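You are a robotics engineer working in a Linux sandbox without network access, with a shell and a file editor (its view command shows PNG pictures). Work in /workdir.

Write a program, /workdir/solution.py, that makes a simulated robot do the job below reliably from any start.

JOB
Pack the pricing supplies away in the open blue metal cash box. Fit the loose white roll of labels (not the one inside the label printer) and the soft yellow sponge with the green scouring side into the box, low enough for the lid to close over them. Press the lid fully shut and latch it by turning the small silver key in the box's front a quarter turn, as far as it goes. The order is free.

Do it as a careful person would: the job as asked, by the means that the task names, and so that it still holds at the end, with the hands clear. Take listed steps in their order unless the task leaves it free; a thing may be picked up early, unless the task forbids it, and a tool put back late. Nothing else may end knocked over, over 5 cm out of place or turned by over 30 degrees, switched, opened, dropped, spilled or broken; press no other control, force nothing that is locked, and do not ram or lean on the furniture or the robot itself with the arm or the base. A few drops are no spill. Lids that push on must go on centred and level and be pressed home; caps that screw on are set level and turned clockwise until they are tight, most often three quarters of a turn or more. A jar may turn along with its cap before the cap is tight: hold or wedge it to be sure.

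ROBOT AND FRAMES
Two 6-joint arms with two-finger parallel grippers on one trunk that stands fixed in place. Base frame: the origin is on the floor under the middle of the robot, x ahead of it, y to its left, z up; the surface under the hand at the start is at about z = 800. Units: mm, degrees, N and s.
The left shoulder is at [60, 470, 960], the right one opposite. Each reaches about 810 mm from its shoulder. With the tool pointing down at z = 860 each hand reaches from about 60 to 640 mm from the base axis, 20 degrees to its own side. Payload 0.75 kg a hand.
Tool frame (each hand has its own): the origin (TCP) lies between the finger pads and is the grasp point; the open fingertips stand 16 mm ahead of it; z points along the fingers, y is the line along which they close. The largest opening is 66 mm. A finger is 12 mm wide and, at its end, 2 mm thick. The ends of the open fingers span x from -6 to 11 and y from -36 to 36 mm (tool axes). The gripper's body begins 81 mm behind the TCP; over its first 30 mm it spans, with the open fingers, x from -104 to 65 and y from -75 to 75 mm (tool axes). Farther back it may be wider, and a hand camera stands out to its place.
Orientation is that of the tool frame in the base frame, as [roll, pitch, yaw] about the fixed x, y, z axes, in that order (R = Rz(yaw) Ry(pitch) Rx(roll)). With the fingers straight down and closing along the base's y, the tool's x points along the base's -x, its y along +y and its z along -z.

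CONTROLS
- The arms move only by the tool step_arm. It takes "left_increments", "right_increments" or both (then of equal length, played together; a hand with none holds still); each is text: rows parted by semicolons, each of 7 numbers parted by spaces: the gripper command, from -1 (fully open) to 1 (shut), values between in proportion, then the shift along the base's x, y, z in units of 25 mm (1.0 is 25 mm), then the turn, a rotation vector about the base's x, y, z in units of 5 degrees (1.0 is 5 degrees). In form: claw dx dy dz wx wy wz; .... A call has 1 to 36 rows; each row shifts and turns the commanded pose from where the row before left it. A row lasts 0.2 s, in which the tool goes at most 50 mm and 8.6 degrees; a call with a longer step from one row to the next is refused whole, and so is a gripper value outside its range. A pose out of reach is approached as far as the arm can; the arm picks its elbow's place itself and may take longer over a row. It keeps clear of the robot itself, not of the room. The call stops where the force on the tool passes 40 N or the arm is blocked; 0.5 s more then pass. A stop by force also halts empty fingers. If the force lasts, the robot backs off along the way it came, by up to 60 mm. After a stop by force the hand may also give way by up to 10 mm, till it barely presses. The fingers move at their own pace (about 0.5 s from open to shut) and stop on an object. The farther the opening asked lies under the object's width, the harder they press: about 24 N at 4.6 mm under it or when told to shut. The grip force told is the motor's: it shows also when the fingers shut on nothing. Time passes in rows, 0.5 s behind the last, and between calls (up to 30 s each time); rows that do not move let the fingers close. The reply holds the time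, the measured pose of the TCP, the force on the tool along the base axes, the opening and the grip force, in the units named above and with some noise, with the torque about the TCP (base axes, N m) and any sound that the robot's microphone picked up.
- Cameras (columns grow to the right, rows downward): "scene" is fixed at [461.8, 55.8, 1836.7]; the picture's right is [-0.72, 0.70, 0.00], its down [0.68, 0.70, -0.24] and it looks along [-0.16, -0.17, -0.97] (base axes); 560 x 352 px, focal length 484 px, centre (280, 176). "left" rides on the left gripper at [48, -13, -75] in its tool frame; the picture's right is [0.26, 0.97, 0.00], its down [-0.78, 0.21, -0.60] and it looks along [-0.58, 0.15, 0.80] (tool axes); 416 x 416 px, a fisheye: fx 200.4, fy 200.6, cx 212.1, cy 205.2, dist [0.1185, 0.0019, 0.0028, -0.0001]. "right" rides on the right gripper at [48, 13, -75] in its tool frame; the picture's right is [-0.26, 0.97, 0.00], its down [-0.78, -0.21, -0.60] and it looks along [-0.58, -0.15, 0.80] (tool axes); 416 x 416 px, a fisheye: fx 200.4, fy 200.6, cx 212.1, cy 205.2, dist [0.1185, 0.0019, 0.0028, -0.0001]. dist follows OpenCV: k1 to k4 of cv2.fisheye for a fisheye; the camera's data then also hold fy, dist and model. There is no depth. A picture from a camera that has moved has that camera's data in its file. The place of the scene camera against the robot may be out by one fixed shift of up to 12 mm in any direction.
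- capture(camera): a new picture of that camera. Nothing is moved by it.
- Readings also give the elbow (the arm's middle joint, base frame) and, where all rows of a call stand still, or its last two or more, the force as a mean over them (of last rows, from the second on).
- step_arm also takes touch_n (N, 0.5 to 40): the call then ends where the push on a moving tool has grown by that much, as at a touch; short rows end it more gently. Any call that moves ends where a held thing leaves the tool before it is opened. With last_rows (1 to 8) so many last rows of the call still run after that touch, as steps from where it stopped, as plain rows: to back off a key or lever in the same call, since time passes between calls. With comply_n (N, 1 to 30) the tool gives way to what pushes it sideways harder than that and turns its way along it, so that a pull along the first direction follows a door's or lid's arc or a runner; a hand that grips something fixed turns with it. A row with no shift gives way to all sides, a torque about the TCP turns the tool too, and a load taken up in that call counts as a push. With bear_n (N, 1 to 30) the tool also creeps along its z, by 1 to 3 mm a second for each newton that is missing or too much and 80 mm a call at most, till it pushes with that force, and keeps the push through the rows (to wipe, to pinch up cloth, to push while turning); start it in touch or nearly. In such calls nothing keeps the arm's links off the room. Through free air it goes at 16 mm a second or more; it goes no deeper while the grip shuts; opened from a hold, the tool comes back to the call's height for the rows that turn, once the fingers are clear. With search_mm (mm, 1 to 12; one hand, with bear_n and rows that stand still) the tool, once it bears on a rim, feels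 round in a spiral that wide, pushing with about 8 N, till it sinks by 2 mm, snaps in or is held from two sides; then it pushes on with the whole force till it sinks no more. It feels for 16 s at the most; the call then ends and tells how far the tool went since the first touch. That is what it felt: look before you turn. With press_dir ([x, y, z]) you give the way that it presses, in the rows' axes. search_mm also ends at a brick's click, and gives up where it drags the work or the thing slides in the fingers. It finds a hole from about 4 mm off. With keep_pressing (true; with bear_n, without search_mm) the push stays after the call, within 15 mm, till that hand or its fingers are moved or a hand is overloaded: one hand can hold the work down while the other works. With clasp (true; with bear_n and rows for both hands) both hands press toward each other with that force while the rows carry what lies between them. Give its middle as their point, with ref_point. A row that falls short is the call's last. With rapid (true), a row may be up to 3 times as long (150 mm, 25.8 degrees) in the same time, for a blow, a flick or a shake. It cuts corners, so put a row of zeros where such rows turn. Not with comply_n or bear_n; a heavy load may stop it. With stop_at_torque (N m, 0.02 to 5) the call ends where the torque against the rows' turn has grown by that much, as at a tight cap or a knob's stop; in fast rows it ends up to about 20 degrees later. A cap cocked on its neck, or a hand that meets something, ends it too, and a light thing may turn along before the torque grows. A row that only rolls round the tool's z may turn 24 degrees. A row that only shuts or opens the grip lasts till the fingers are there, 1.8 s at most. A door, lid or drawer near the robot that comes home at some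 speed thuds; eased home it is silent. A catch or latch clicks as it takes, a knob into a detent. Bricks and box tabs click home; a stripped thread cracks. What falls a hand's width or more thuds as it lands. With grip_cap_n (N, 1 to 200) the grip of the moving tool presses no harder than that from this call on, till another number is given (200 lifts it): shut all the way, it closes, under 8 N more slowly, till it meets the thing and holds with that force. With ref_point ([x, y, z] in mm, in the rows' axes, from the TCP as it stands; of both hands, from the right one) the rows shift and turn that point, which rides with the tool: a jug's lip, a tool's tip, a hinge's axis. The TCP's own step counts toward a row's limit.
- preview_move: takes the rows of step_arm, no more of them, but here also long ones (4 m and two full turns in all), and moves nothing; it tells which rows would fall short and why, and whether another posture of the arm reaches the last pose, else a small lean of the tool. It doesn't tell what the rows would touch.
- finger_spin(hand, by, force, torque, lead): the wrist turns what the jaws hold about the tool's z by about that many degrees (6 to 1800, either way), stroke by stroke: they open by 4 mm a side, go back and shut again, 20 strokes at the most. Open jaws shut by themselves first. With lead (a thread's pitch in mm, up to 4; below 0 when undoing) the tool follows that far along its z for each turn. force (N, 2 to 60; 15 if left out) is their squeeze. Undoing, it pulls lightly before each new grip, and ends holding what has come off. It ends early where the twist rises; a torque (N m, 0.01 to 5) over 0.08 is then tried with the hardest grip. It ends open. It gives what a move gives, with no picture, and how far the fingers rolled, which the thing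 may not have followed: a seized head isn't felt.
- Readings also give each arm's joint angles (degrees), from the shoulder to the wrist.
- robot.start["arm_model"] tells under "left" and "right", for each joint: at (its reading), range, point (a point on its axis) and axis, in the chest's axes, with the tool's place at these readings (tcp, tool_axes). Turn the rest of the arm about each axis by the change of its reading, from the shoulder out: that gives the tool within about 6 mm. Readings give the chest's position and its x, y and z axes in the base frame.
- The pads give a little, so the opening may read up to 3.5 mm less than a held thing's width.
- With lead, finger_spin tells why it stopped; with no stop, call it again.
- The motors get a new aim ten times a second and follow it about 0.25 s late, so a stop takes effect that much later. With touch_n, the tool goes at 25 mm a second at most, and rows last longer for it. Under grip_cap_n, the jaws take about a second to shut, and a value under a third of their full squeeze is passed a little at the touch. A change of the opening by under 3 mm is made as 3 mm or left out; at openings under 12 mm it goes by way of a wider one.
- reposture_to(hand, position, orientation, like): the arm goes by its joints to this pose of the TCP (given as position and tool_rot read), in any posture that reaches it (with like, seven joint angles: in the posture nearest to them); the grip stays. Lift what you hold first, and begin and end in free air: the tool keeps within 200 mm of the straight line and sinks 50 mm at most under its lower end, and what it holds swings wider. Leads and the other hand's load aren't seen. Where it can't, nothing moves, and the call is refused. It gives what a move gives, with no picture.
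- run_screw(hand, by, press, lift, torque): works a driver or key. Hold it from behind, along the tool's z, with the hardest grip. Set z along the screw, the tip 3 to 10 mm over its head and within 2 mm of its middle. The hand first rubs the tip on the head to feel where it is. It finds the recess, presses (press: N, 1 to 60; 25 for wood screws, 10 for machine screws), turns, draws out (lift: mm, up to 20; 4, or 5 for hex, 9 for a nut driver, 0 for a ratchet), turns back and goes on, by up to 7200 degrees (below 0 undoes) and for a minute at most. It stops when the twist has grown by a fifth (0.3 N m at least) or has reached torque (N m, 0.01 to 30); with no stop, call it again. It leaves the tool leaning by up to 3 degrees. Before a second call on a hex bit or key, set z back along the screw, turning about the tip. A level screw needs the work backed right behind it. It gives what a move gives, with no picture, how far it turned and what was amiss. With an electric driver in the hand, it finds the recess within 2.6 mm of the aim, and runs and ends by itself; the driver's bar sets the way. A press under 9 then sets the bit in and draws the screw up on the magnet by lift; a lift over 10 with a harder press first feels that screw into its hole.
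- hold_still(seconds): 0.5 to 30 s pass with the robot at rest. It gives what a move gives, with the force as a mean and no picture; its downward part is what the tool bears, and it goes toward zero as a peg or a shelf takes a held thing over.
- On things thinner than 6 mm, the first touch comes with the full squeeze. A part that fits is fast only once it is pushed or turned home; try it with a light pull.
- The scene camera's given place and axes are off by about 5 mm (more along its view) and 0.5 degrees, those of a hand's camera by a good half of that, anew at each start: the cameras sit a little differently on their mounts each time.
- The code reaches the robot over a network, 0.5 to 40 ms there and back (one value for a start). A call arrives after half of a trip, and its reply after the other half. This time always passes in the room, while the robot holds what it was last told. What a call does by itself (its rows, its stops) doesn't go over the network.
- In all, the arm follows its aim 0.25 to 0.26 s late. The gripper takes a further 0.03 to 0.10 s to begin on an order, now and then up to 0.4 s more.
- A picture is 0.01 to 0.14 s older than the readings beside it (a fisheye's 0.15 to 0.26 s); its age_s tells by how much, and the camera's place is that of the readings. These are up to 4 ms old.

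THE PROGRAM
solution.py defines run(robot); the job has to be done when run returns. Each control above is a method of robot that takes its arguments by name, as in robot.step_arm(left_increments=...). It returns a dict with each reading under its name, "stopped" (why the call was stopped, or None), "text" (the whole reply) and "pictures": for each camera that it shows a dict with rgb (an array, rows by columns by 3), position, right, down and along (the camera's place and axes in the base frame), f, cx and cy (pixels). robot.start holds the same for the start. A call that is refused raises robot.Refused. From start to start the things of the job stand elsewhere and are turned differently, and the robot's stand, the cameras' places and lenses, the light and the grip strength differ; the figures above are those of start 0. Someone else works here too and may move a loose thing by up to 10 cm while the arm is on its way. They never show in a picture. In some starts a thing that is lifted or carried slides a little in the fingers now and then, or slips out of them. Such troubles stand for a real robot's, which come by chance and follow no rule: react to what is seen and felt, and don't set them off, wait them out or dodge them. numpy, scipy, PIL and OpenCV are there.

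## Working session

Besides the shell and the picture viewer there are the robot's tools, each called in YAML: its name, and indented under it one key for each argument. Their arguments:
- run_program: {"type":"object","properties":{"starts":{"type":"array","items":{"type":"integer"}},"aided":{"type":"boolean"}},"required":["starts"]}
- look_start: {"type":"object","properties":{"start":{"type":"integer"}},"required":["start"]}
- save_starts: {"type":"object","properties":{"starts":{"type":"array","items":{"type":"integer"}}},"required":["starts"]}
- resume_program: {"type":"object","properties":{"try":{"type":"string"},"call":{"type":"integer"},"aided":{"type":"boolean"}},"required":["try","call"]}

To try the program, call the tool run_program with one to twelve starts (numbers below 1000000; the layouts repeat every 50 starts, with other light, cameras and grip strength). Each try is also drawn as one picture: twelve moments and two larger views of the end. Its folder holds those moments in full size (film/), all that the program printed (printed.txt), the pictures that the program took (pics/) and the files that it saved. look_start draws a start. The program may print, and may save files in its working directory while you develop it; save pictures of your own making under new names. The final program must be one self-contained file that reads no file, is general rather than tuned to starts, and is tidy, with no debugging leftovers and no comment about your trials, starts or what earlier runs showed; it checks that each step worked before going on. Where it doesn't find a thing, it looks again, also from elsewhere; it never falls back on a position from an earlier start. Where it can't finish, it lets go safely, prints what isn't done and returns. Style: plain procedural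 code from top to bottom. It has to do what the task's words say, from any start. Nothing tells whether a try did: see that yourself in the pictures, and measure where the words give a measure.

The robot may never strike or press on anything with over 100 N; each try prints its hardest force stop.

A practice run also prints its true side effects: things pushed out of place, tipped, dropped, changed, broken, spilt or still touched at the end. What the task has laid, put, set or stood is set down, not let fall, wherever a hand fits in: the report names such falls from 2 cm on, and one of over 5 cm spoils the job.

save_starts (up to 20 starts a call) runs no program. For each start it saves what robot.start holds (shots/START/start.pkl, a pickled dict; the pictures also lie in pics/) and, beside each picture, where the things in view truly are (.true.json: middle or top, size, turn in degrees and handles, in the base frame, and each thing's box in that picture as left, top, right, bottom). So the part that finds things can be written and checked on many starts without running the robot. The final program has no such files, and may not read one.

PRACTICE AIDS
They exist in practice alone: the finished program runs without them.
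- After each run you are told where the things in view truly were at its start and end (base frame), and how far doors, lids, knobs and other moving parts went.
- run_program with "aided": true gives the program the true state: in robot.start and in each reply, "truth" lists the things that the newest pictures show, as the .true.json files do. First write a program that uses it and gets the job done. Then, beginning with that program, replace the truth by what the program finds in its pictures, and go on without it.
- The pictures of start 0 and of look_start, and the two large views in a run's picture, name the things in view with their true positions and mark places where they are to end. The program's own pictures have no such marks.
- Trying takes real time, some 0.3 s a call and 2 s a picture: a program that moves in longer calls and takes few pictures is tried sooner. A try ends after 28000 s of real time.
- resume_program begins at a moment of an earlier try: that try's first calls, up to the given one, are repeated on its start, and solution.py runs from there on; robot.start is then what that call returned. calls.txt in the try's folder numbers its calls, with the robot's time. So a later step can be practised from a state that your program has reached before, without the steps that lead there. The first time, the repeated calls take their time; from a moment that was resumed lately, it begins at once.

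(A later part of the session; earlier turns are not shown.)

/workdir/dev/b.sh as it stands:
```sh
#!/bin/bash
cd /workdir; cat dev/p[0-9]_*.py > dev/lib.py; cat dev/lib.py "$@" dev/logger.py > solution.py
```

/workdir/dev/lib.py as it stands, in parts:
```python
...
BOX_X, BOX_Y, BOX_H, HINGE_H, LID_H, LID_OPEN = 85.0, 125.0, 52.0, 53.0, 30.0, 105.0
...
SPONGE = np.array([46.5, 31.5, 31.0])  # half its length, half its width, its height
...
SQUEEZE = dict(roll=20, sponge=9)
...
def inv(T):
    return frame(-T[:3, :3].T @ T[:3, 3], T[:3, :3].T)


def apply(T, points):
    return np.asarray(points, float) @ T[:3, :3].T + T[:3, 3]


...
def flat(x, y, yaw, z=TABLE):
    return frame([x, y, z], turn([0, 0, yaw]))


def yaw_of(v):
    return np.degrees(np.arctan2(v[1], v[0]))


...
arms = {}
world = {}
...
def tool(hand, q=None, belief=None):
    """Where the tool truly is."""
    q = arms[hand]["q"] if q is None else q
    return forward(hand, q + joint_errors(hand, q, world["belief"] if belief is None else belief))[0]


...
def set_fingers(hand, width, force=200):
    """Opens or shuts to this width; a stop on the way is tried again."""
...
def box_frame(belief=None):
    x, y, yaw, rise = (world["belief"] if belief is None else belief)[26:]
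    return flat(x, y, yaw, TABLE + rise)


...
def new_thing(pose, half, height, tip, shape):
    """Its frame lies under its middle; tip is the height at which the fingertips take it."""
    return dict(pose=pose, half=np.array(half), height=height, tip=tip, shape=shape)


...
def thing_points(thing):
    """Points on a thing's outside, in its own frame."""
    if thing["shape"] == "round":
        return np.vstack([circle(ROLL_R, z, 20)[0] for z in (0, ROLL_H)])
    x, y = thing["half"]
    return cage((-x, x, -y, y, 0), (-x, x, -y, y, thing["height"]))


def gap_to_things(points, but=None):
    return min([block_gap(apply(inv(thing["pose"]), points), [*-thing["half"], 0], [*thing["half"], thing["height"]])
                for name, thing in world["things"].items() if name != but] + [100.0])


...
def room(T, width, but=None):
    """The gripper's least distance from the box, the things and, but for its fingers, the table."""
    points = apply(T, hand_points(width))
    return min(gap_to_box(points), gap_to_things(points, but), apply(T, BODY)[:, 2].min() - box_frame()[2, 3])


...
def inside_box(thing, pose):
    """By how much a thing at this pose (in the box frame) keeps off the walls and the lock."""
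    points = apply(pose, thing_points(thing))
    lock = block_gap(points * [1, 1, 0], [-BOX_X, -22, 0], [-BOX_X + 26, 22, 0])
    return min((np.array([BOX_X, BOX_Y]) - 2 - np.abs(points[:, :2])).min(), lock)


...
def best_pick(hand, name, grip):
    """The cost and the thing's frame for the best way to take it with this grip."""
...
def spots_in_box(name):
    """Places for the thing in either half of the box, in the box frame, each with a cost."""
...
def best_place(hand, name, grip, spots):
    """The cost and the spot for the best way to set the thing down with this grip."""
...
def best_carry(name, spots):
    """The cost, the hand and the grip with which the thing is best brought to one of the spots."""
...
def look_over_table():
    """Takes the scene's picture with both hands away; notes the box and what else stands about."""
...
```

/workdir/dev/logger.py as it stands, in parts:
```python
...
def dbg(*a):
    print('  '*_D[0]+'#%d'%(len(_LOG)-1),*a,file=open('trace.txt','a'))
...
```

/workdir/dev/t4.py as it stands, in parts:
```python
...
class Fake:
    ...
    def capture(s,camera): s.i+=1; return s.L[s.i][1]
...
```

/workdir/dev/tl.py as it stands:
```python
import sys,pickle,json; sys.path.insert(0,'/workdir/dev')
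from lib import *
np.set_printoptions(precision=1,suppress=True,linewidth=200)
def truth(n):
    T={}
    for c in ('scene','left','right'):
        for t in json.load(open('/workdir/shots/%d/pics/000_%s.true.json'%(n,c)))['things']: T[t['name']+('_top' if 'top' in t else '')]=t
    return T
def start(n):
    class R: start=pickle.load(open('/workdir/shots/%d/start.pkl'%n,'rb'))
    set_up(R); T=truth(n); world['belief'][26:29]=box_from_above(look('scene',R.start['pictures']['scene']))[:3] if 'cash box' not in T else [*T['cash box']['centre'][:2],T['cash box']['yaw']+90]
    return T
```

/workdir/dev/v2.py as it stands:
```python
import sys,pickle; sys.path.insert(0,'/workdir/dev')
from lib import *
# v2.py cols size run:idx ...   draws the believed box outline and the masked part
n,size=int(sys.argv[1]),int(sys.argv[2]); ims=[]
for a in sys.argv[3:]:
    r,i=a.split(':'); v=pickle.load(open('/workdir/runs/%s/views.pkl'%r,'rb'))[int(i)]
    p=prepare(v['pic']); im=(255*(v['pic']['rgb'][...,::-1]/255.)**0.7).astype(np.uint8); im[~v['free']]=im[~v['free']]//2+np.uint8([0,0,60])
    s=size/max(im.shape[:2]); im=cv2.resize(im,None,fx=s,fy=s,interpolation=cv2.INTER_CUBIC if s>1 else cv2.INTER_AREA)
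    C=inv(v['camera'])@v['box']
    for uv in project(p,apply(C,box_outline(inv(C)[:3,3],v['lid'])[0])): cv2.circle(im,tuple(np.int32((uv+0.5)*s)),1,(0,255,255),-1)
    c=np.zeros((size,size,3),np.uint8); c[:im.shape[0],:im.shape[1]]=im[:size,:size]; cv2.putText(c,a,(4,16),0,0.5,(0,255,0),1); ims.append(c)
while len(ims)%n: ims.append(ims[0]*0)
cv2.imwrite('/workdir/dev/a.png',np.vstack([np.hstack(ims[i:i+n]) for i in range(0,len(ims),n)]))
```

run_program:
  starts: [54,55,57,61,64,65,66,68]
  aided: true

```text
start 54: the program ran to its end; ended at 310 s after 167 calls; force stops 0; side effects: none; picture: runs/045_start54/film.png
truly, at the start (base frame, mm): label roll middle [315.0, -258.0, 831.0], turned -150.0 degrees; cash box top [478.0, -100.0, 803.0], turned -90.0 degrees; sponge middle [472.0, 244.0, 816.0]; cash box lid middle [601.0, -100.0, 933.0], turned to 105.0 degrees (shut 0.0, open 105.0); cash box key middle [381.0, -96.0, 826.0], turned to -0.0 degrees (shut 0.0, open 90.0); cash box middle [470.0, -100.0, 828.0], turned -90.0 degrees; stock card middle [540.0, 120.0, 800.0], turned -90.0 degrees; rubber stamp middle [530.0, -380.0, 839.0], turned -90.0 degrees
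truly, at the end (base frame, mm): label roll middle [469.0, -158.0, 835.0], turned 66.0 degrees; cash box lid middle [467.0, -100.0, 876.0], turned to -0.0 degrees (shut 0.0, open 105.0); cash box key middle [381.0, -98.0, 832.0], turned to 90.0 degrees (shut 0.0, open 90.0); spray bottle trigger middle [513.0, 514.0, 1025.0], turned to -0.0 degrees (shut 0.0, open 20.0); spray bottle middle [525.0, 480.0, 935.0], turned -70.0 degrees; rubber stamp middle [530.0, -380.0, 839.0], turned -90.0 degrees
truly, parts that move: cash box lid turns from 0 (shut) to 105 (open) degrees: 105 at the start, -0 to 105 on the way, -0 at the end; cash box key turns from 0 (shut) to 90 (open) degrees: -0 at the start, -0 to 90 on the way, 90 at the end; spray bottle trigger turns from 0 (shut) to 20 (open) degrees: -0 at the start, -0 to -0 on the way, -0 at the end
Setback: the left arm was stopped: lost the thing.
Setback: the right arm was stopped: lost the thing.
The roll and the sponge are in the box, the lid is shut and the key is turned.

start 55: the program ran to its end; ended at 301 s after 167 calls; force stops 0; side effects: none; picture: runs/045_start55/film.png
truly, at the start (base frame, mm): label roll middle [265.0, -284.0, 831.0], turned 159.0 degrees; cash box top [478.0, 0.0, 803.0], turned -90.0 degrees; sponge middle [423.0, 337.0, 816.0]; cash box lid middle [601.0, 0.0, 933.0], turned to 105.0 degrees (shut 0.0, open 105.0); cash box key middle [381.0, 4.0, 826.0], turned to -0.0 degrees (shut 0.0, open 90.0); cash box middle [471.0, 0.0, 828.0], turned -90.0 degrees; stock card middle [540.0, 220.0, 800.0], turned -90.0 degrees
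truly, at the end (base frame, mm): label roll middle [468.0, -71.0, 833.0], turned -15.0 degrees; cash box lid middle [468.0, -2.0, 876.0], turned to -0.0 degrees (shut 0.0, open 105.0); cash box key middle [382.0, 0.0, 832.0], turned to 90.0 degrees (shut 0.0, open 90.0); spray bottle middle [525.0, 580.0, 935.0], turned -70.0 degrees; rubber stamp middle [530.0, -280.0, 839.0], turned -90.0 degrees; measuring jug middle [530.0, -660.0, 872.0], turned 10.0 degrees; stock card middle [553.0, 220.0, 800.0], turned -84.0 degrees
truly, parts that move: cash box lid turns from 0 (shut) to 105 (open) degrees: 105 at the start, -0 to 105 on the way, -0 at the end; cash box key turns from 0 (shut) to 90 (open) degrees: -0 at the start, -0 to 90 on the way, 90 at the end; spray bottle trigger turns from 0 (shut) to 20 (open) degrees: -0 at the start, -0 to -0 on the way, -0 at the end; clear key slides from 0 (shut) to 3 (open) mm: -0 at the start, -0 to -0 on the way, -0 at the end; power slider slides from 0 (shut) to 16 (open) mm: 0 at the start, 0 to 0 on the way, 0 at the end; label station lid turns from 0 (shut) to 105 (open) degrees: -0 at the start, -0 to -0 on the way, -0 at the end
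Setback: the left arm was stopped: lost the thing.
Setback: the right arm was stopped: lost the thing.
The roll and the sponge are in the box, the lid is shut and the key is turned.

start 57: the program ran to its end; ended at 267 s after 145 calls; force stops 0; side effects: none; picture: runs/045_start57/film.png
truly, at the start (base frame, mm): label roll middle [394.0, -129.0, 831.0], turned -174.0 degrees; cash box top [528.0, 50.0, 803.0], turned -90.0 degrees; sponge middle [506.0, 380.0, 816.0]; cash box lid middle [651.0, 50.0, 933.0], turned to 105.0 degrees (shut 0.0, open 105.0); cash box key middle [431.0, 54.0, 826.0], turned to -0.0 degrees (shut 0.0, open 90.0); cash box middle [521.0, 50.0, 828.0], turned -90.0 degrees; stock card middle [590.0, 270.0, 800.0], turned -90.0 degrees
truly, at the end (base frame, mm): label roll middle [483.0, 5.0, 835.0], turned -171.0 degrees; cash box lid middle [517.0, 50.0, 876.0], turned to -0.0 degrees (shut 0.0, open 105.0); cash box key middle [431.0, 52.0, 832.0], turned to 90.0 degrees (shut 0.0, open 90.0); measuring jug middle [580.0, -610.0, 872.0], turned 10.0 degrees; spray bottle middle [575.0, 630.0, 935.0], turned -70.0 degrees
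truly, parts that move: cash box lid turns from 0 (shut) to 105 (open) degrees: 105 at the start, -0 to 105 on the way, -0 at the end; cash box key turns from 0 (shut) to 90 (open) degrees: -0 at the start, -0 to 90 on the way, 90 at the end; spray bottle trigger turns from 0 (shut) to 20 (open) degrees: -0 at the start, -0 to -0 on the way, -0 at the end; print key slides from 0 (shut) to 3 (open) mm: -0 at the start, -0 to -0 on the way, -0 at the end; label station lid turns from 0 (shut) to 105 (open) degrees: -0 at the start, -0 to -0 on the way, -0 at the end
Setback: the left arm was stopped: lost the thing.
Setback: the left arm was stopped: lost the thing.
The roll and the sponge are in the box, the lid is shut and the key is turned.

start 61: the program ran to its end; ended at 304 s after 169 calls; force stops 0; side effects: none; picture: runs/045_start61/film.png
truly, at the start (base frame, mm): label roll middle [452.0, -330.0, 831.0], turned 103.0 degrees; cash box top [478.0, 0.0, 803.0], turned -90.0 degrees; sponge middle [479.0, 376.0, 816.0]; cash box lid middle [601.0, 0.0, 933.0], turned to 105.0 degrees (shut 0.0, open 105.0); cash box key middle [381.0, 4.0, 826.0], turned to -0.0 degrees (shut 0.0, open 90.0); cash box middle [471.0, 0.0, 828.0], turned -90.0 degrees; rubber stamp middle [530.0, -280.0, 839.0], turned -90.0 degrees; stock card middle [540.0, 220.0, 800.0], turned -90.0 degrees
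truly, at the end (base frame, mm): label roll middle [476.0, -77.0, 833.0], turned 180.0 degrees; cash box lid middle [469.0, -2.0, 876.0], turned to -0.0 degrees (shut 0.0, open 105.0); cash box key middle [382.0, 0.0, 832.0], turned to 90.0 degrees (shut 0.0, open 90.0); spray bottle trigger middle [513.0, 614.0, 1025.0], turned to -0.0 degrees (shut 0.0, open 20.0); spray bottle middle [525.0, 580.0, 935.0], turned -70.0 degrees; rubber stamp middle [530.0, -280.0, 839.0], turned -90.0 degrees; measuring jug middle [530.0, -660.0, 872.0], turned 10.0 degrees; stock card middle [540.0, 220.0, 800.0], turned -90.0 degrees; print key middle [612.0, -516.0, 852.0], slid to -0.0 (shut 0.0, open 3.0)
truly, parts that move: cash box lid turns from 0 (shut) to 105 (open) degrees: 105 at the start, -0 to 105 on the way, -0 at the end; cash box key turns from 0 (shut) to 90 (open) degrees: -0 at the start, -0 to 90 on the way, 90 at the end; spray bottle trigger turns from 0 (shut) to 20 (open) degrees: -0 at the start, -0 to -0 on the way, -0 at the end; label station lid turns from 0 (shut) to 105 (open) degrees: -0 at the start, -0 to -0 on the way, -0 at the end; clear key slides from 0 (shut) to 3 (open) mm: -0 at the start, -0 to -0 on the way, -0 at the end; power slider slides from 0 (shut) to 16 (open) mm: 0 at the start, 0 to 0 on the way, 0 at the end; print key slides from 0 (shut) to 3 (open) mm: -0 at the start, -0 to -0 on the way, -0 at the end
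Setback: the left arm was stopped: lost the thing.
Setback: the right arm was stopped: lost the thing.
The roll and the sponge are in the box, the lid is shut and the key is turned.

start 64: the program ran to its end; ended at 307 s after 174 calls; force stops 0; side effects: none; picture: runs/045_start64/film.png
truly, at the start (base frame, mm): label roll middle [336.0, -340.0, 831.0], turned 15.0 degrees; cash box top [478.0, 0.0, 803.0], turned -90.0 degrees; sponge middle [398.0, 361.0, 816.0]; cash box lid middle [601.0, 0.0, 933.0], turned to 105.0 degrees (shut 0.0, open 105.0); cash box key middle [381.0, 4.0, 826.0], turned to -0.0 degrees (shut 0.0, open 90.0); cash box middle [471.0, 0.0, 828.0], turned -90.0 degrees; stock card middle [540.0, 220.0, 800.0], turned -90.0 degrees; rubber stamp middle [530.0, -280.0, 839.0], turned -90.0 degrees
truly, at the end (base frame, mm): label roll middle [468.0, -72.0, 835.0], turned 97.0 degrees; cash box lid middle [467.0, -1.0, 876.0], turned to -0.0 degrees (shut 0.0, open 105.0); cash box key middle [381.0, 1.0, 832.0], turned to 90.0 degrees (shut 0.0, open 90.0); spray bottle middle [525.0, 580.0, 935.0], turned -70.0 degrees; rubber stamp middle [530.0, -280.0, 839.0], turned -90.0 degrees; measuring jug middle [530.0, -660.0, 872.0], turned 10.0 degrees; stock card middle [548.0, 221.0, 800.0], turned -87.0 degrees; print key middle [612.0, -516.0, 852.0], slid to -0.0 (shut 0.0, open 3.0)
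truly, parts that move: cash box lid turns from 0 (shut) to 105 (open) degrees: 105 at the start, -0 to 105 on the way, -0 at the end; cash box key turns from 0 (shut) to 90 (open) degrees: -0 at the start, -0 to 90 on the way, 90 at the end; print key slides from 0 (shut) to 3 (open) mm: -0 at the start, -0 to -0 on the way, -0 at the end; spray bottle trigger turns from 0 (shut) to 20 (open) degrees: -0 at the start, -0 to -0 on the way, -0 at the end; clear key slides from 0 (shut) to 3 (open) mm: -0 at the start, -0 to -0 on the way, -0 at the end; label station lid turns from 0 (shut) to 105 (open) degrees: -0 at the start, -0 to -0 on the way, -0 at the end; power slider slides from 0 (shut) to 16 (open) mm: 0 at the start, 0 to 0 on the way, 0 at the end
Setback: the left arm was stopped: lost the thing.
Setback: the right arm was stopped: lost the thing.
The roll and the sponge are in the box, the lid is shut and the key is turned.

start 65: the program ran to its end; ended at 257 s after 140 calls; force stops 0; side effects: sponge tipped; sponge was dropped, not set down; picture: runs/045_start65/film.png
truly, at the start (base frame, mm): label roll middle [254.0, -214.0, 831.0], turned -118.0 degrees; cash box top [478.0, 0.0, 803.0], turned -90.0 degrees; sponge middle [344.0, 336.0, 816.0]; cash box lid middle [601.0, 0.0, 933.0], turned to 105.0 degrees (shut 0.0, open 105.0); cash box key middle [381.0, 4.0, 826.0], turned to -0.0 degrees (shut 0.0, open 90.0); cash box middle [471.0, 0.0, 828.0], turned -90.0 degrees; stock card middle [540.0, 220.0, 800.0], turned -90.0 degrees; rubber stamp middle [530.0, -280.0, 839.0], turned -90.0 degrees
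truly, at the end (base frame, mm): label roll middle [468.0, -59.0, 835.0], turned -66.0 degrees; sponge middle [470.0, 71.0, 837.0]; cash box lid middle [467.0, 0.0, 876.0], turned to -0.0 degrees (shut 0.0, open 105.0); cash box key middle [381.0, 2.0, 832.0], turned to 90.0 degrees (shut 0.0, open 90.0); spray bottle middle [525.0, 580.0, 935.0], turned -70.0 degrees; rubber stamp middle [530.0, -280.0, 839.0], turned -90.0 degrees; measuring jug middle [530.0, -660.0, 872.0], turned 10.0 degrees; stock card middle [540.0, 220.0, 800.0], turned -90.0 degrees; print key middle [612.0, -516.0, 852.0], slid to -0.0 (shut 0.0, open 3.0)
truly, parts that move: cash box lid turns from 0 (shut) to 105 (open) degrees: 105 at the start, -0 to 105 on the way, -0 at the end; cash box key turns from 0 (shut) to 90 (open) degrees: -0 at the start, -0 to 90 on the way, 90 at the end; print key slides from 0 (shut) to 3 (open) mm: -0 at the start, -0 to -0 on the way, -0 at the end; spray bottle trigger turns from 0 (shut) to 20 (open) degrees: -0 at the start, -0 to -0 on the way, -0 at the end; clear key slides from 0 (shut) to 3 (open) mm: -0 at the start, -0 to -0 on the way, -0 at the end
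Setback: the left arm was stopped: lost the thing.
Setback: the right arm was stopped: lost the thing.
The roll and the sponge are in the box, the lid is shut and the key is turned.

start 66: the program ran to its end; ended at 303 s after 164 calls; force stops 0; side effects: none; picture: runs/045_start66/film.png
truly, at the start (base frame, mm): label roll middle [348.0, -234.0, 831.0], turned -113.0 degrees; cash box top [526.0, 104.0, 803.0], turned -90.0 degrees; sponge middle [278.0, 273.0, 816.0]; cash box lid middle [649.0, 105.0, 933.0], turned to 105.0 degrees (shut 0.0, open 105.0); cash box key middle [429.0, 108.0, 826.0], turned to -0.0 degrees (shut 0.0, open 90.0); cash box middle [519.0, 104.0, 828.0], turned -90.0 degrees; rubber stamp middle [530.0, -180.0, 839.0], turned -90.0 degrees; stock card middle [540.0, 320.0, 800.0], turned -90.0 degrees
truly, at the end (base frame, mm): label roll middle [534.0, 26.0, 835.0], turned -56.0 degrees; cash box lid middle [520.0, 101.0, 876.0], turned to -0.0 degrees (shut 0.0, open 105.0); cash box key middle [433.0, 102.0, 832.0], turned to 90.0 degrees (shut 0.0, open 90.0); stock card middle [540.0, 320.0, 800.0], turned -90.0 degrees; clear key middle [612.0, -448.0, 852.0], slid to -0.0 (shut 0.0, open 3.0); spray bottle middle [525.0, 680.0, 935.0], turned -70.0 degrees; rubber stamp middle [530.0, -180.0, 839.0], turned -90.0 degrees
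truly, parts that move: cash box lid turns from 0 (shut) to 105 (open) degrees: 105 at the start, -0 to 105 on the way, -0 at the end; cash box key turns from 0 (shut) to 90 (open) degrees: -0 at the start, -0 to 90 on the way, 90 at the end; clear key slides from 0 (shut) to 3 (open) mm: -0 at the start, -0 to -0 on the way, -0 at the end; power slider slides from 0 (shut) to 16 (open) mm: 0 at the start, 0 to 0 on the way, 0 at the end; spray bottle trigger turns from 0 (shut) to 20 (open) degrees: -0 at the start, -0 to -0 on the way, -0 at the end; label station lid turns from 0 (shut) to 105 (open) degrees: -0 at the start, -0 to -0 on the way, -0 at the end; print key slides from 0 (shut) to 3 (open) mm: -0 at the start, -0 to -0 on the way, -0 at the end
Setback: the left arm was stopped: lost the thing.
Setback: the right arm was stopped: lost the thing.
The roll and the sponge are in the box, the lid is shut and the key is turned.

start 68: the program ran to its end; ended at 284 s after 146 calls; force stops 0; side effects: none; picture: runs/045_start68/film.png
truly, at the start (base frame, mm): label roll middle [371.0, -166.0, 831.0], turned 2.0 degrees; cash box top [528.0, -50.0, 803.0], turned -90.0 degrees; sponge middle [313.0, 192.0, 816.0]; cash box lid middle [651.0, -50.0, 933.0], turned to 105.0 degrees (shut 0.0, open 105.0); cash box key middle [431.0, -46.0, 826.0], turned to -0.0 degrees (shut 0.0, open 90.0); cash box middle [521.0, -50.0, 828.0], turned -90.0 degrees; rubber stamp middle [580.0, -330.0, 839.0], turned -90.0 degrees
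truly, at the end (base frame, mm): cash box lid middle [519.0, -54.0, 876.0], turned to -0.0 degrees (shut 0.0, open 105.0); cash box key middle [433.0, -51.0, 832.0], turned to 90.0 degrees (shut 0.0, open 90.0); spray bottle middle [575.0, 530.0, 935.0], turned -70.0 degrees; rubber stamp middle [580.0, -330.0, 839.0], turned -90.0 degrees
truly, parts that move: cash box lid turns from 0 (shut) to 105 (open) degrees: 105 at the start, -0 to 105 on the way, -0 at the end; cash box key turns from 0 (shut) to 90 (open) degrees: -0 at the start, -0 to 90 on the way, 90 at the end; spray bottle trigger turns from 0 (shut) to 20 (open) degrees: -0 at the start, -0 to -0 on the way, -0 at the end
Setback: the left arm was stopped: lost the thing.
Setback: the right arm was stopped: lost the thing.
The roll and the sponge are in the box, the lid is shut and the key is turned.
```

```bash
cd /workdir; python dev/s.py 045 | sed 's/#[0-9]*!the [a-z]* arm was stopped: lost the thing//g; s/w0.0.0..//g'; grep -v "line\|sight_box\|withdraw" runs/045_start65/trace.txt | cut -c1-170 | sed -n 20,36p
```

```text
045_start54 s:l~ w16.4/5.8 w0.0/13.9 #45!DROPPED sponge 7 13 [-118.  216.   14.] None  w0.0/13.8 s:r w13.9/6.6 #67nobox r:r #94!DROPPED roll 5 30 [-137. -127.   29.] 0  r:r #113nobox #131thud K0/-0.0 (l,(36,-10,1)) K90/90.0  t=310 cpu 20 R(469,-158,835) S(500,-45,820) B(470,-100,828) L-0.0 K90.0
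045_start55 s:l w14.3/5.8 #44thud w0.0/26.1 #46!DROPPED sponge 11 26 [-30. 206.  14.] None  w0.0/26.0 s:l w15.5/5.3 r:r #92!DROPPED roll 12 21 [-171. -169.   27.] 90  #96noroll/scene r:r #130thud K0/-0.0 (l,(36,0,1)) K91/90.0  t=301 cpu 18 R(468,-71,833) S(486,17,820) B(472,-2,828) L-0.0 K90.0
045_start57 s:l w16.4/6.3 w0.0/3.2 #48!DROPPED sponge 4 15 [ -3. 264.  15.] None  w0.0/2.9 s:l w13.0/6.7 r:l #96!DROPPED roll 15 21 [-45. -44.  34.] 0  #112thud K0/-0.0 (l,(36,0,1)) K90/90.0  t=267 cpu 16 R(483,5,835) S(537,100,820) B(520,50,828) L-0.0 K90.0
045_start61 s:l w15.0/5.7 w0.2/0.0 #46!DROPPED sponge 2 26 [  6. 343.  15.] None  w0.2/0.1 s:l w14.4/6.1 r:r #95!DROPPED roll 16 19 [-25. -68.  32.] 90  r:r #135thud K0/-0.0 (l,(36,0,1)) K90/90.0  t=304 cpu 19 R(476,-77,833) S(489,35,820) B(472,-2,828) L-0.0 K90.0
045_start64 s:l w18.2/5.6 w0.0/25.5 #47!DROPPED sponge 11 19 [ 12. 176.  16.] None  w0.0/25.7 s:l w15.0/6.0 r:r #97thud #99!DROPPED roll 12 21 [ -36. -191.   30.] 0  r:r #137thud K0/-0.0 (l,(36,0,1)) K90/90.0  t=308 cpu 17 R(468,-72,835) S(488,49,820) B(471,-1,828) L-0.0 K90.0
045_start65 s:l w14.9/5.7 w0.0/15.7 #45!DROPPED sponge 17 22 [-3. 72. 35.] None  w0.0/15.7 r:r #64thud #66!DROPPED roll 5 19 [-177. -173.   29.] 0  r:r #108thud K0/-0.0 (l,(36,0,1)) K90/90.0  t=257 cpu 15 R(468,-59,835) S(470,71,837) B(470,0,828) L-0.0 K90.0
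045_start66 s:l w16.5/6.3  #44!DROPPED sponge 6 29 [-185.  115.   14.] None   s:l w16.9/6.3 r:r~ #88!DROPPED roll 16 29 [-203. -196.   29.] 0  r:l #108nobox #125thud K-1/-0.0 (l,(36,0,1)) K90/90.0  t=303 cpu 19 R(534,26,835) S(534,134,820) B(523,101,828) L-0.0 K90.0
045_start68 s:l~ w18.9/5.5 w0.0/26.0 #47!DROPPED sponge 12 17 [-226.   56.   14.] None  w0.0/25.2 s:r w19.9/5.2 r:r #96!DROPPED roll 16 34 [-51.  71.  30.] 90  #111thud K0/-0.0 (l,(36,0,1)) K91/90.0  t=284 cpu 19 R(481,18,833) S(550,-90,820) B(522,-54,828) L-0.0 K90.0
  #41 > put_down (left) t=72
    #44 fingers left 0 9 -> 0.0 15.7
    #45 TROUBLE DROPPED sponge 17 22 [-3. 72. 35.] None
    #45 TROUBLE the left arm was stopped: lost the thing
  #45 TROUBLE the left arm was stopped: lost the thing
  #46 fingers left 0 9 -> 0.0 15.7
#48 < box_from_above (scene:18) = [472.9  -0.8   0.8 801.9] | R(254,-214,831) S(470,71,837) B(471,0,828) L105.0 K0.0
#48 > pack (sponge) t=88
  #48 > locate (sponge) t=88
    #49 < box_from_above (scene:19) = [472.9  -0.8   0.8 801.9] | R(254,-214,831) S(470,71,837) B(471,0,828) L105.0 K0.0
    #49 < find_thing (roll, scene:19) = [259.0 -217.8 802.9 y0] h62 | R(254,-214,831) S(470,71,837) B(471,0,828) L105.0 K0.0
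    #49 < find_thing (sponge, scene:19) = [479.7 69.5 802.9 y140] h31 | R(254,-214,831) S(470,71,837) B(471,0,828) L105.0 K0.0
  #49 < locate  = None | R(254,-214,831) S(470,71,837) B(471,0,828) L105.0 K0.0
#49 < pack  = None | R(254,-214,831) S(470,71,837) B(471,0,828) L105.0 K0.0
#49 > pack (roll) t=88
  #49 > locate (roll) t=88
    #50 < box_from_above (scene:20) = [472.9  -0.8   0.8 801.9] | R(254,-214,831) S(470,71,837) B(471,0,828) L105.0 K0.0
```

```bash
cd /workdir/dev; cat > t31.py <<'EOF'
from tl import *
import lib,time
n=int(sys.argv[1]); name=sys.argv[2]
T=start(n); S=lib.world['robot'].start
lib.park=lambda h:None; lib.world['robot'].capture=lambda camera:S
world['belief'][26]+=7; keep=world['belief'].copy(); v=look_over_table(); world['belief']=keep; v['clutter']*=0
rng=np.random.default_rng(0); b=box_frame(); print(n,name,keep[26:29].round())
sg=1 if name=='sponge' else -1; k=0
while k<12:
    s=flat(rng.uniform(-55,20),sg*rng.uniform(0,95),rng.uniform(0,180),3); p=b@s
    if name=='sponge': world['things']={'sponge':new_thing(p,SPONGE[:2],31,8,'flat')}
    else: world['things']={'roll':new_thing(p,[29.,29],62,24,'round'),'sponge':new_thing(b@flat(12,50,20,3),SPONGE[:2],31,8,'flat')}
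    th=world['things'][name]
    if inside_box(th,s)<0 or gap_to_things(apply(p,thing_points(th)),name)<0: continue
    k+=1
    cost,hand,grip=best_carry(name,list(spots_in_box(name)))
    if hand is None: print(s[:2,3].round(),'none'); continue
    c1,pp=best_pick(hand,name,grip); c2,s2=best_place(hand,name,grip,list(spots_in_box(name)))
    print(s[:2,3].round(),round(yaw_of(s[:3,0])),'%.0f'%cost,hand,'tilt %.0f pick %.0f room %.0f place %.0f'%(np.degrees(np.arccos(-grip[2,2])),c1,room(pp@grip,66,name),c2))
EOF
python t31.py 1 sponge > /tmp/a.txt 2>&1 & python t31.py 1 roll > /tmp/b.txt 2>&1; wait; cat /tmp/a.txt /tmp/b.txt; python v2.py 2 700 045_start65:19 043_start51:19
```

```text
1 sponge [478.   0.   0.]
[-7. 26.] 7 84 left tilt 12 pick 67 room 0 place 12
[-10.  69.] 98 84 left tilt 12 pick 67 room 0 place 12
[15. 78.] 0 84 left tilt 12 pick 68 room 0 place 12
[9. 3.] 131 44 left tilt 12 pick 27 room 16 place 12
[-33.  40.] 5 84 left tilt 12 pick 67 room 0 place 12
[-9. 36.] 179 84 left tilt 12 pick 68 room 0 place 12
[19. 65.] 117 46 right tilt 34 pick 10 room 16 place 7
[-3. 37.] 24 82 left tilt 12 pick 65 room 0 place 12
[-1. 50.] 56 67 left tilt 12 pick 50 room 4 place 12
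[-28.  54.] 58 83 left tilt 12 pick 67 room 0 place 12
[-10.  32.] 70 77 left tilt 12 pick 60 room 2 place 12
[12. 22.] 112 23 right tilt 24 pick 5 room 18 place 9
1 roll [478.   0.   0.]
[ -7. -26.] 7 16 right tilt 24 pick 6 room 22 place 0
[-54. -77.] 164 66 right tilt 12 pick 61 room 2 place 1
[-10. -69.] 98 11 right tilt 12 pick 6 room 20 place 1
[ 15. -78.] 0 34 right tilt 12 pick 28 room 12 place 1
[ 9. -3.] 131 60 left tilt 34 pick 41 room 6 place 6
[-42. -82.] 97 71 right tilt 12 pick 66 room 0 place 1
[-33. -40.] 5 27 right tilt 12 pick 22 room 11 place 1
[-46. -64.] 116 22 right tilt 12 pick 16 room 13 place 1
[ -9. -36.] 179 17 right tilt 24 pick 8 room 23 place 0
[ 19. -65.] 117 28 right tilt 24 pick 19 room 12 place 0
[ -3. -37.] 24 14 right tilt 24 pick 4 room 24 place 0
[ -1. -50.] 56 14 right tilt 24 pick 4 room 22 place 0
```

View /workdir/dev/a.png

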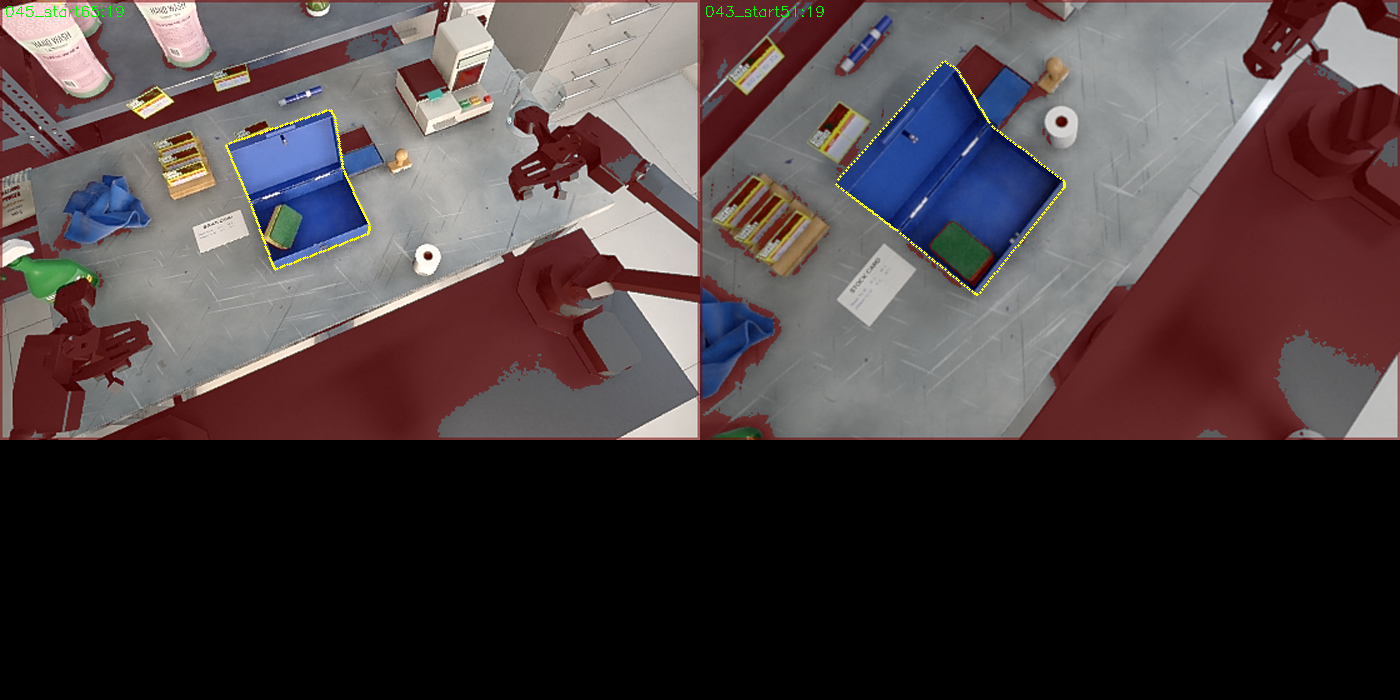

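```bash
cd /workdir; cat > dev/e19.py <<'EOF'
_f0=follow; _inj={}
def follow(hand,path,free=True,rest=1,again=2,**o):
    arm=arms[hand]
    if 'rng' not in _inj:
        _inj['rng']=np.random.default_rng(int(abs(world['robot'].start['left_position'][0])*10)+SEED); _inj['left']=dict(DROPS)
    if arm['load'] and rest==2 and free and _inj['left'].get(arm['load']['name'],0)>0 and len(path)>3 and arm['load']['spots'] is spots_in_box:
        name=arm['load']['name']; _inj['left'][name]-=1
        fine=[a+(b-a)*t for a,b in zip(path,path[1:]) for t in np.linspace(0,1,5)[:-1]]
        c=np.array([(inv(box_frame())@tool(hand,q)@inv(arm['load']['held']))[:2,3] for q in fine])
        out=(np.abs(c)-[BOX_X,BOX_Y]).max(1); want=_inj['rng'].uniform(*OUT); k=int(np.argmax(out<want))
        _f0(hand,path[:k//4+1]+[fine[k]],free,1,again,**o)
        load=arm['load']; arm['load']=None
        set_fingers(hand,66); set_fingers(hand,0,SQUEEZE[name]); arm['load']=load
        r=world['robot'].capture(camera='scene')
        t=[t for t in r['truth'] if t['name']==('sponge' if name=='sponge' else 'label roll') and t['centre'][0]<690]
        dbg('TROUBLE DROP',name,round(want),t and np.round(np.array(t[0]['centre'])-box_frame()[:3,3]),t and t[0].get('tilt'))
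        return dict(stopped='lost the thing')
    return _f0(hand,path,free,rest,again,**o)
SEED=0; DROPS=dict(sponge=1,roll=1); OUT=(-20,25)
EOF
dev/b.sh dev/e19.py
```

```text
(no output)
```

run_program:
  starts: [67,69,70,71,74,77]
  aided: true

```text
start 67: the program ran to its end; ended at 312 s after 166 calls; force stops 1, the hardest at 40 N; side effects: sponge tipped; picture: runs/046_start67/film.png
truly, at the start (base frame, mm): label roll middle [457.0, -224.0, 831.0], turned 107.0 degrees; cash box top [478.0, 0.0, 803.0], turned -90.0 degrees; sponge middle [312.0, 167.0, 816.0]; cash box lid middle [601.0, 0.0, 933.0], turned to 105.0 degrees (shut 0.0, open 105.0); cash box key middle [381.0, 4.0, 826.0], turned to -0.0 degrees (shut 0.0, open 90.0); cash box middle [471.0, 0.0, 828.0], turned -90.0 degrees; rubber stamp middle [530.0, -280.0, 839.0], turned -90.0 degrees; stock card middle [540.0, 220.0, 800.0], turned -90.0 degrees
truly, at the end (base frame, mm): cash box lid middle [467.0, 0.0, 876.0], turned to -0.0 degrees (shut 0.0, open 105.0); cash box key middle [381.0, 1.0, 832.0], turned to 90.0 degrees (shut 0.0, open 90.0); spray bottle middle [525.0, 580.0, 935.0], turned -70.0 degrees; rubber stamp middle [530.0, -280.0, 839.0], turned -90.0 degrees; measuring jug middle [530.0, -660.0, 872.0], turned 10.0 degrees; stock card middle [540.0, 220.0, 800.0], turned -90.0 degrees; print key middle [612.0, -516.0, 852.0], slid to -0.0 (shut 0.0, open 3.0)
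truly, parts that move: cash box lid turns from 0 (shut) to 105 (open) degrees: 105 at the start, -0 to 105 on the way, -0 at the end; cash box key turns from 0 (shut) to 90 (open) degrees: -0 at the start, -0 to 90 on the way, 90 at the end; spray bottle trigger turns from 0 (shut) to 20 (open) degrees: -0 at the start, -0 to -0 on the way, -0 at the end; print key slides from 0 (shut) to 3 (open) mm: -0 at the start, -0 to -0 on the way, -0 at the end; clear key slides from 0 (shut) to 3 (open) mm: -0 at the start, -0 to -0 on the way, -0 at the end; power slider slides from 0 (shut) to 16 (open) mm: 0 at the start, 0 to 0 on the way, 0 at the end; label station lid turns from 0 (shut) to 105 (open) degrees: -0 at the start, -0 to -0 on the way, -0 at the end
Setback: the left arm was stopped: lost the thing.
Setback: the right arm was stopped: lost the thing.
Setback: the roll did not go down to its place.
The roll and the sponge are in the box, the lid is shut and the key is turned.

start 69: the program ran to its end; ended at 209 s after 118 calls; force stops 0; side effects: sponge tipped; sponge was dropped, not set down; picture: runs/046_start69/film.png
truly, at the start (base frame, mm): label roll middle [457.0, -364.0, 831.0], turned -123.0 degrees; cash box top [478.0, 0.0, 803.0], turned -90.0 degrees; sponge middle [462.0, 369.0, 816.0]; cash box lid middle [601.0, 0.0, 933.0], turned to 105.0 degrees (shut 0.0, open 105.0); cash box key middle [381.0, 4.0, 826.0], turned to -0.0 degrees (shut 0.0, open 90.0); cash box middle [471.0, 0.0, 828.0], turned -90.0 degrees; stock card middle [540.0, 220.0, 800.0], turned -90.0 degrees; rubber stamp middle [530.0, -280.0, 839.0], turned -90.0 degrees
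truly, at the end (base frame, mm): label roll middle [485.0, -175.0, 829.0], turned 0.0 degrees; cash box top [478.0, 0.0, 803.0], turned -90.0 degrees; sponge middle [451.0, 28.0, 820.0]; cash box lid middle [601.0, 0.0, 933.0], turned to 105.0 degrees (shut 0.0, open 105.0); cash box key middle [381.0, 4.0, 826.0], turned to -0.0 degrees (shut 0.0, open 90.0); spray bottle middle [525.0, 580.0, 935.0], turned -70.0 degrees; rubber stamp middle [530.0, -280.0, 839.0], turned -90.0 degrees; measuring jug middle [530.0, -660.0, 872.0], turned 10.0 degrees; stock card middle [540.0, 220.0, 800.0], turned -90.0 degrees; print key middle [612.0, -516.0, 852.0], slid to -0.0 (shut 0.0, open 3.0)
truly, parts that move: cash box lid turns from 0 (shut) to 105 (open) degrees: 105 at the start, 105 to 105 on the way, 105 at the end; cash box key turns from 0 (shut) to 90 (open) degrees: -0 at the start, -0 to -0 on the way, -0 at the end; print key slides from 0 (shut) to 3 (open) mm: -0 at the start, -0 to -0 on the way, -0 at the end; spray bottle trigger turns from 0 (shut) to 20 (open) degrees: -0 at the start, -0 to -0 on the way, -0 at the end; clear key slides from 0 (shut) to 3 (open) mm: -0 at the start, -0 to -0 on the way, -0 at the end; label station lid turns from 0 (shut) to 105 (open) degrees: -0 at the start, -0 to -0 on the way, -0 at the end; power slider slides from 0 (shut) to 16 (open) mm: 0 at the start, 0 to 0 on the way, 0 at the end
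Setback: the left arm was stopped: lost the thing.
Setback: the right arm was stopped: lost the thing.
Setback: the roll is not as it was.
Setback: the roll is not as it was.
Setback: the roll is not as it was.
Setback: the roll is not as it was.
Setback: the roll is not as it was.
Setback: the roll is not as it was.
Setback: the roll is not as it was.
Not done: pack the roll, lower the lid, press the lid shut, turn the key.

start 70: the program ran to its end; ended at 365 s after 197 calls; force stops 0; side effects: none; picture: runs/046_start70/film.png
truly, at the start (base frame, mm): label roll middle [348.0, -197.0, 831.0], turned -120.0 degrees; cash box top [478.0, 0.0, 803.0], turned -90.0 degrees; sponge middle [390.0, 295.0, 816.0]; cash box lid middle [601.0, 0.0, 933.0], turned to 105.0 degrees (shut 0.0, open 105.0); cash box key middle [381.0, 4.0, 826.0], turned to -0.0 degrees (shut 0.0, open 90.0); cash box middle [471.0, 0.0, 828.0], turned -90.0 degrees; rubber stamp middle [530.0, -280.0, 839.0], turned -90.0 degrees; stock card middle [540.0, 220.0, 800.0], turned -90.0 degrees
truly, at the end (base frame, mm): cash box lid middle [467.0, 0.0, 876.0], turned to -0.0 degrees (shut 0.0, open 105.0); cash box key middle [381.0, 2.0, 832.0], turned to 90.0 degrees (shut 0.0, open 90.0); spray bottle middle [525.0, 580.0, 935.0], turned -70.0 degrees; rubber stamp middle [530.0, -280.0, 839.0], turned -90.0 degrees; measuring jug middle [530.0, -660.0, 872.0], turned 10.0 degrees; stock card middle [541.0, 220.0, 800.0], turned -89.0 degrees; print key middle [612.0, -516.0, 852.0], slid to -0.0 (shut 0.0, open 3.0)
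truly, parts that move: cash box lid turns from 0 (shut) to 105 (open) degrees: 105 at the start, -0 to 105 on the way, -0 at the end; cash box key turns from 0 (shut) to 90 (open) degrees: -0 at the start, -0 to 90 on the way, 90 at the end; print key slides from 0 (shut) to 3 (open) mm: -0 at the start, -0 to -0 on the way, -0 at the end; spray bottle trigger turns from 0 (shut) to 20 (open) degrees: -0 at the start, -0 to -0 on the way, -0 at the end; label station lid turns from 0 (shut) to 105 (open) degrees: -0 at the start, -0 to -0 on the way, -0 at the end; clear key slides from 0 (shut) to 3 (open) mm: -0 at the start, -0 to -0 on the way, -0 at the end
Setback: the left arm was stopped: lost the thing.
Setback: the sponge is not as it was.
Setback: the right arm was stopped: lost the thing.
Setback: the roll did not go down to its place.
The roll and the sponge are in the box, the lid is shut and the key is turned.

start 71: the program ran to its end; ended at 190 s after 116 calls; force stops 0; side effects: sponge tipped; sponge was dropped, not set down; picture: runs/046_start71/film.png
truly, at the start (base frame, mm): label roll middle [250.0, -182.0, 831.0], turned -4.0 degrees; cash box top [478.0, 0.0, 803.0], turned -90.0 degrees; sponge middle [310.0, 178.0, 816.0]; cash box lid middle [601.0, 0.0, 933.0], turned to 105.0 degrees (shut 0.0, open 105.0); cash box key middle [381.0, 4.0, 826.0], turned to -0.0 degrees (shut 0.0, open 90.0); cash box middle [471.0, 0.0, 828.0], turned -90.0 degrees; rubber stamp middle [530.0, -280.0, 839.0], turned -90.0 degrees
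truly, at the end (base frame, mm): label roll middle [250.0, -182.0, 831.0], turned -4.0 degrees; cash box top [478.0, 0.0, 803.0], turned -90.0 degrees; sponge middle [354.0, 53.0, 835.0]; cash box lid middle [601.0, 0.0, 933.0], turned to 105.0 degrees (shut 0.0, open 105.0); cash box key middle [381.0, 4.0, 826.0], turned to -0.0 degrees (shut 0.0, open 90.0); rubber stamp middle [530.0, -280.0, 839.0], turned -90.0 degrees; measuring jug middle [530.0, -660.0, 872.0], turned 10.0 degrees; print key middle [612.0, -516.0, 852.0], slid to -0.0 (shut 0.0, open 3.0); stock card middle [540.0, 220.0, 800.0], turned -90.0 degrees
truly, parts that move: cash box lid turns from 0 (shut) to 105 (open) degrees: 105 at the start, 105 to 105 on the way, 105 at the end; cash box key turns from 0 (shut) to 90 (open) degrees: -0 at the start, -0 to -0 on the way, -0 at the end; spray bottle trigger turns from 0 (shut) to 20 (open) degrees: -0 at the start, -0 to -0 on the way, -0 at the end; print key slides from 0 (shut) to 3 (open) mm: -0 at the start, -0 to -0 on the way, -0 at the end
Setback: the left arm was stopped: lost the thing.
Setback: the sponge is not as it was.
Setback: the sponge is not as it was.
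Setback: the sponge is not as it was.
Setback: the sponge is not as it was.
Setback: the sponge is not as it was.
Setback: the sponge is not as it was.
Setback: the sponge is not as it was.
Not done: pack the sponge, pack the roll, lower the lid, press the lid shut, turn the key.

start 74: the program ran to its end; ended at 357 s after 194 calls; force stops 0; side effects: none; picture: runs/046_start74/film.png
truly, at the start (base frame, mm): label roll middle [405.0, -194.0, 831.0], turned -148.0 degrees; cash box top [478.0, 0.0, 803.0], turned -90.0 degrees; sponge middle [305.0, 300.0, 816.0]; cash box lid middle [601.0, 0.0, 933.0], turned to 105.0 degrees (shut 0.0, open 105.0); cash box key middle [381.0, 4.0, 826.0], turned to -0.0 degrees (shut 0.0, open 90.0); cash box middle [471.0, 0.0, 828.0], turned -90.0 degrees; rubber stamp middle [530.0, -280.0, 839.0], turned -90.0 degrees; stock card middle [540.0, 220.0, 800.0], turned -90.0 degrees
truly, at the end (base frame, mm): label roll middle [441.0, -59.0, 833.0], turned 180.0 degrees; cash box lid middle [467.0, 0.0, 876.0], turned to -0.0 degrees (shut 0.0, open 105.0); cash box key middle [381.0, 2.0, 832.0], turned to 90.0 degrees (shut 0.0, open 90.0); spray bottle middle [525.0, 580.0, 935.0], turned -70.0 degrees; rubber stamp middle [530.0, -280.0, 839.0], turned -90.0 degrees; measuring jug middle [530.0, -660.0, 872.0], turned 10.0 degrees; print key middle [612.0, -516.0, 852.0], slid to -0.0 (shut 0.0, open 3.0); stock card middle [543.0, 220.0, 800.0], turned -88.0 degrees
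truly, parts that move: cash box lid turns from 0 (shut) to 105 (open) degrees: 105 at the start, -0 to 105 on the way, -0 at the end; cash box key turns from 0 (shut) to 90 (open) degrees: -0 at the start, -0 to 90 on the way, 90 at the end; print key slides from 0 (shut) to 3 (open) mm: -0 at the start, -0 to -0 on the way, -0 at the end; spray bottle trigger turns from 0 (shut) to 20 (open) degrees: -0 at the start, -0 to -0 on the way, -0 at the end; clear key slides from 0 (shut) to 3 (open) mm: -0 at the start, -0 to -0 on the way, -0 at the end; power slider slides from 0 (shut) to 16 (open) mm: 0 at the start, 0 to 0 on the way, 0 at the end; label station lid turns from 0 (shut) to 105 (open) degrees: -0 at the start, -0 to -0 on the way, -0 at the end
Setback: the left arm was stopped: lost the thing.
Setback: the right arm was stopped: lost the thing.
The roll and the sponge are in the box, the lid is shut and the key is turned.

start 77: the program ran to its end; ended at 255 s after 139 calls; force stops 0; side effects: sponge tipped; sponge was dropped, not set down; picture: runs/046_start77/film.png
truly, at the start (base frame, mm): label roll middle [254.0, -252.0, 831.0], turned -157.0 degrees; cash box top [478.0, 0.0, 803.0], turned -90.0 degrees; sponge middle [501.0, 329.0, 816.0]; cash box lid middle [601.0, 0.0, 933.0], turned to 105.0 degrees (shut 0.0, open 105.0); cash box key middle [381.0, 4.0, 826.0], turned to -0.0 degrees (shut 0.0, open 90.0); cash box middle [471.0, 0.0, 828.0], turned -90.0 degrees; stock card middle [540.0, 220.0, 800.0], turned -90.0 degrees; rubber stamp middle [530.0, -280.0, 839.0], turned -90.0 degrees
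truly, at the end (base frame, mm): label roll middle [471.0, -56.0, 833.0], turned 164.0 degrees; cash box lid middle [467.0, 1.0, 876.0], turned to -0.0 degrees (shut 0.0, open 105.0); cash box key middle [381.0, 4.0, 832.0], turned to 90.0 degrees (shut 0.0, open 90.0); spray bottle middle [525.0, 580.0, 935.0], turned -70.0 degrees; rubber stamp middle [530.0, -280.0, 839.0], turned -90.0 degrees; measuring jug middle [530.0, -660.0, 872.0], turned 10.0 degrees; stock card middle [540.0, 220.0, 800.0], turned -89.0 degrees; print key middle [612.0, -516.0, 852.0], slid to -0.0 (shut 0.0, open 3.0)
truly, parts that move: cash box lid turns from 0 (shut) to 105 (open) degrees: 105 at the start, -0 to 105 on the way, -0 at the end; cash box key turns from 0 (shut) to 90 (open) degrees: -0 at the start, -0 to 90 on the way, 90 at the end; spray bottle trigger turns from 0 (shut) to 20 (open) degrees: -0 at the start, -0 to -0 on the way, -0 at the end; print key slides from 0 (shut) to 3 (open) mm: -0 at the start, -0 to -0 on the way, -0 at the end; power slider slides from 0 (shut) to 16 (open) mm: 0 at the start, 0 to 0 on the way, 0 at the end; clear key slides from 0 (shut) to 3 (open) mm: -0 at the start, -0 to -0 on the way, -0 at the end; label station lid turns from 0 (shut) to 105 (open) degrees: -0 at the start, -0 to -0 on the way, -0 at the end
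Setback: the left arm was stopped: lost the thing.
Setback: the right arm was stopped: lost the thing.
The roll and the sponge are in the box, the lid is shut and the key is turned.
```

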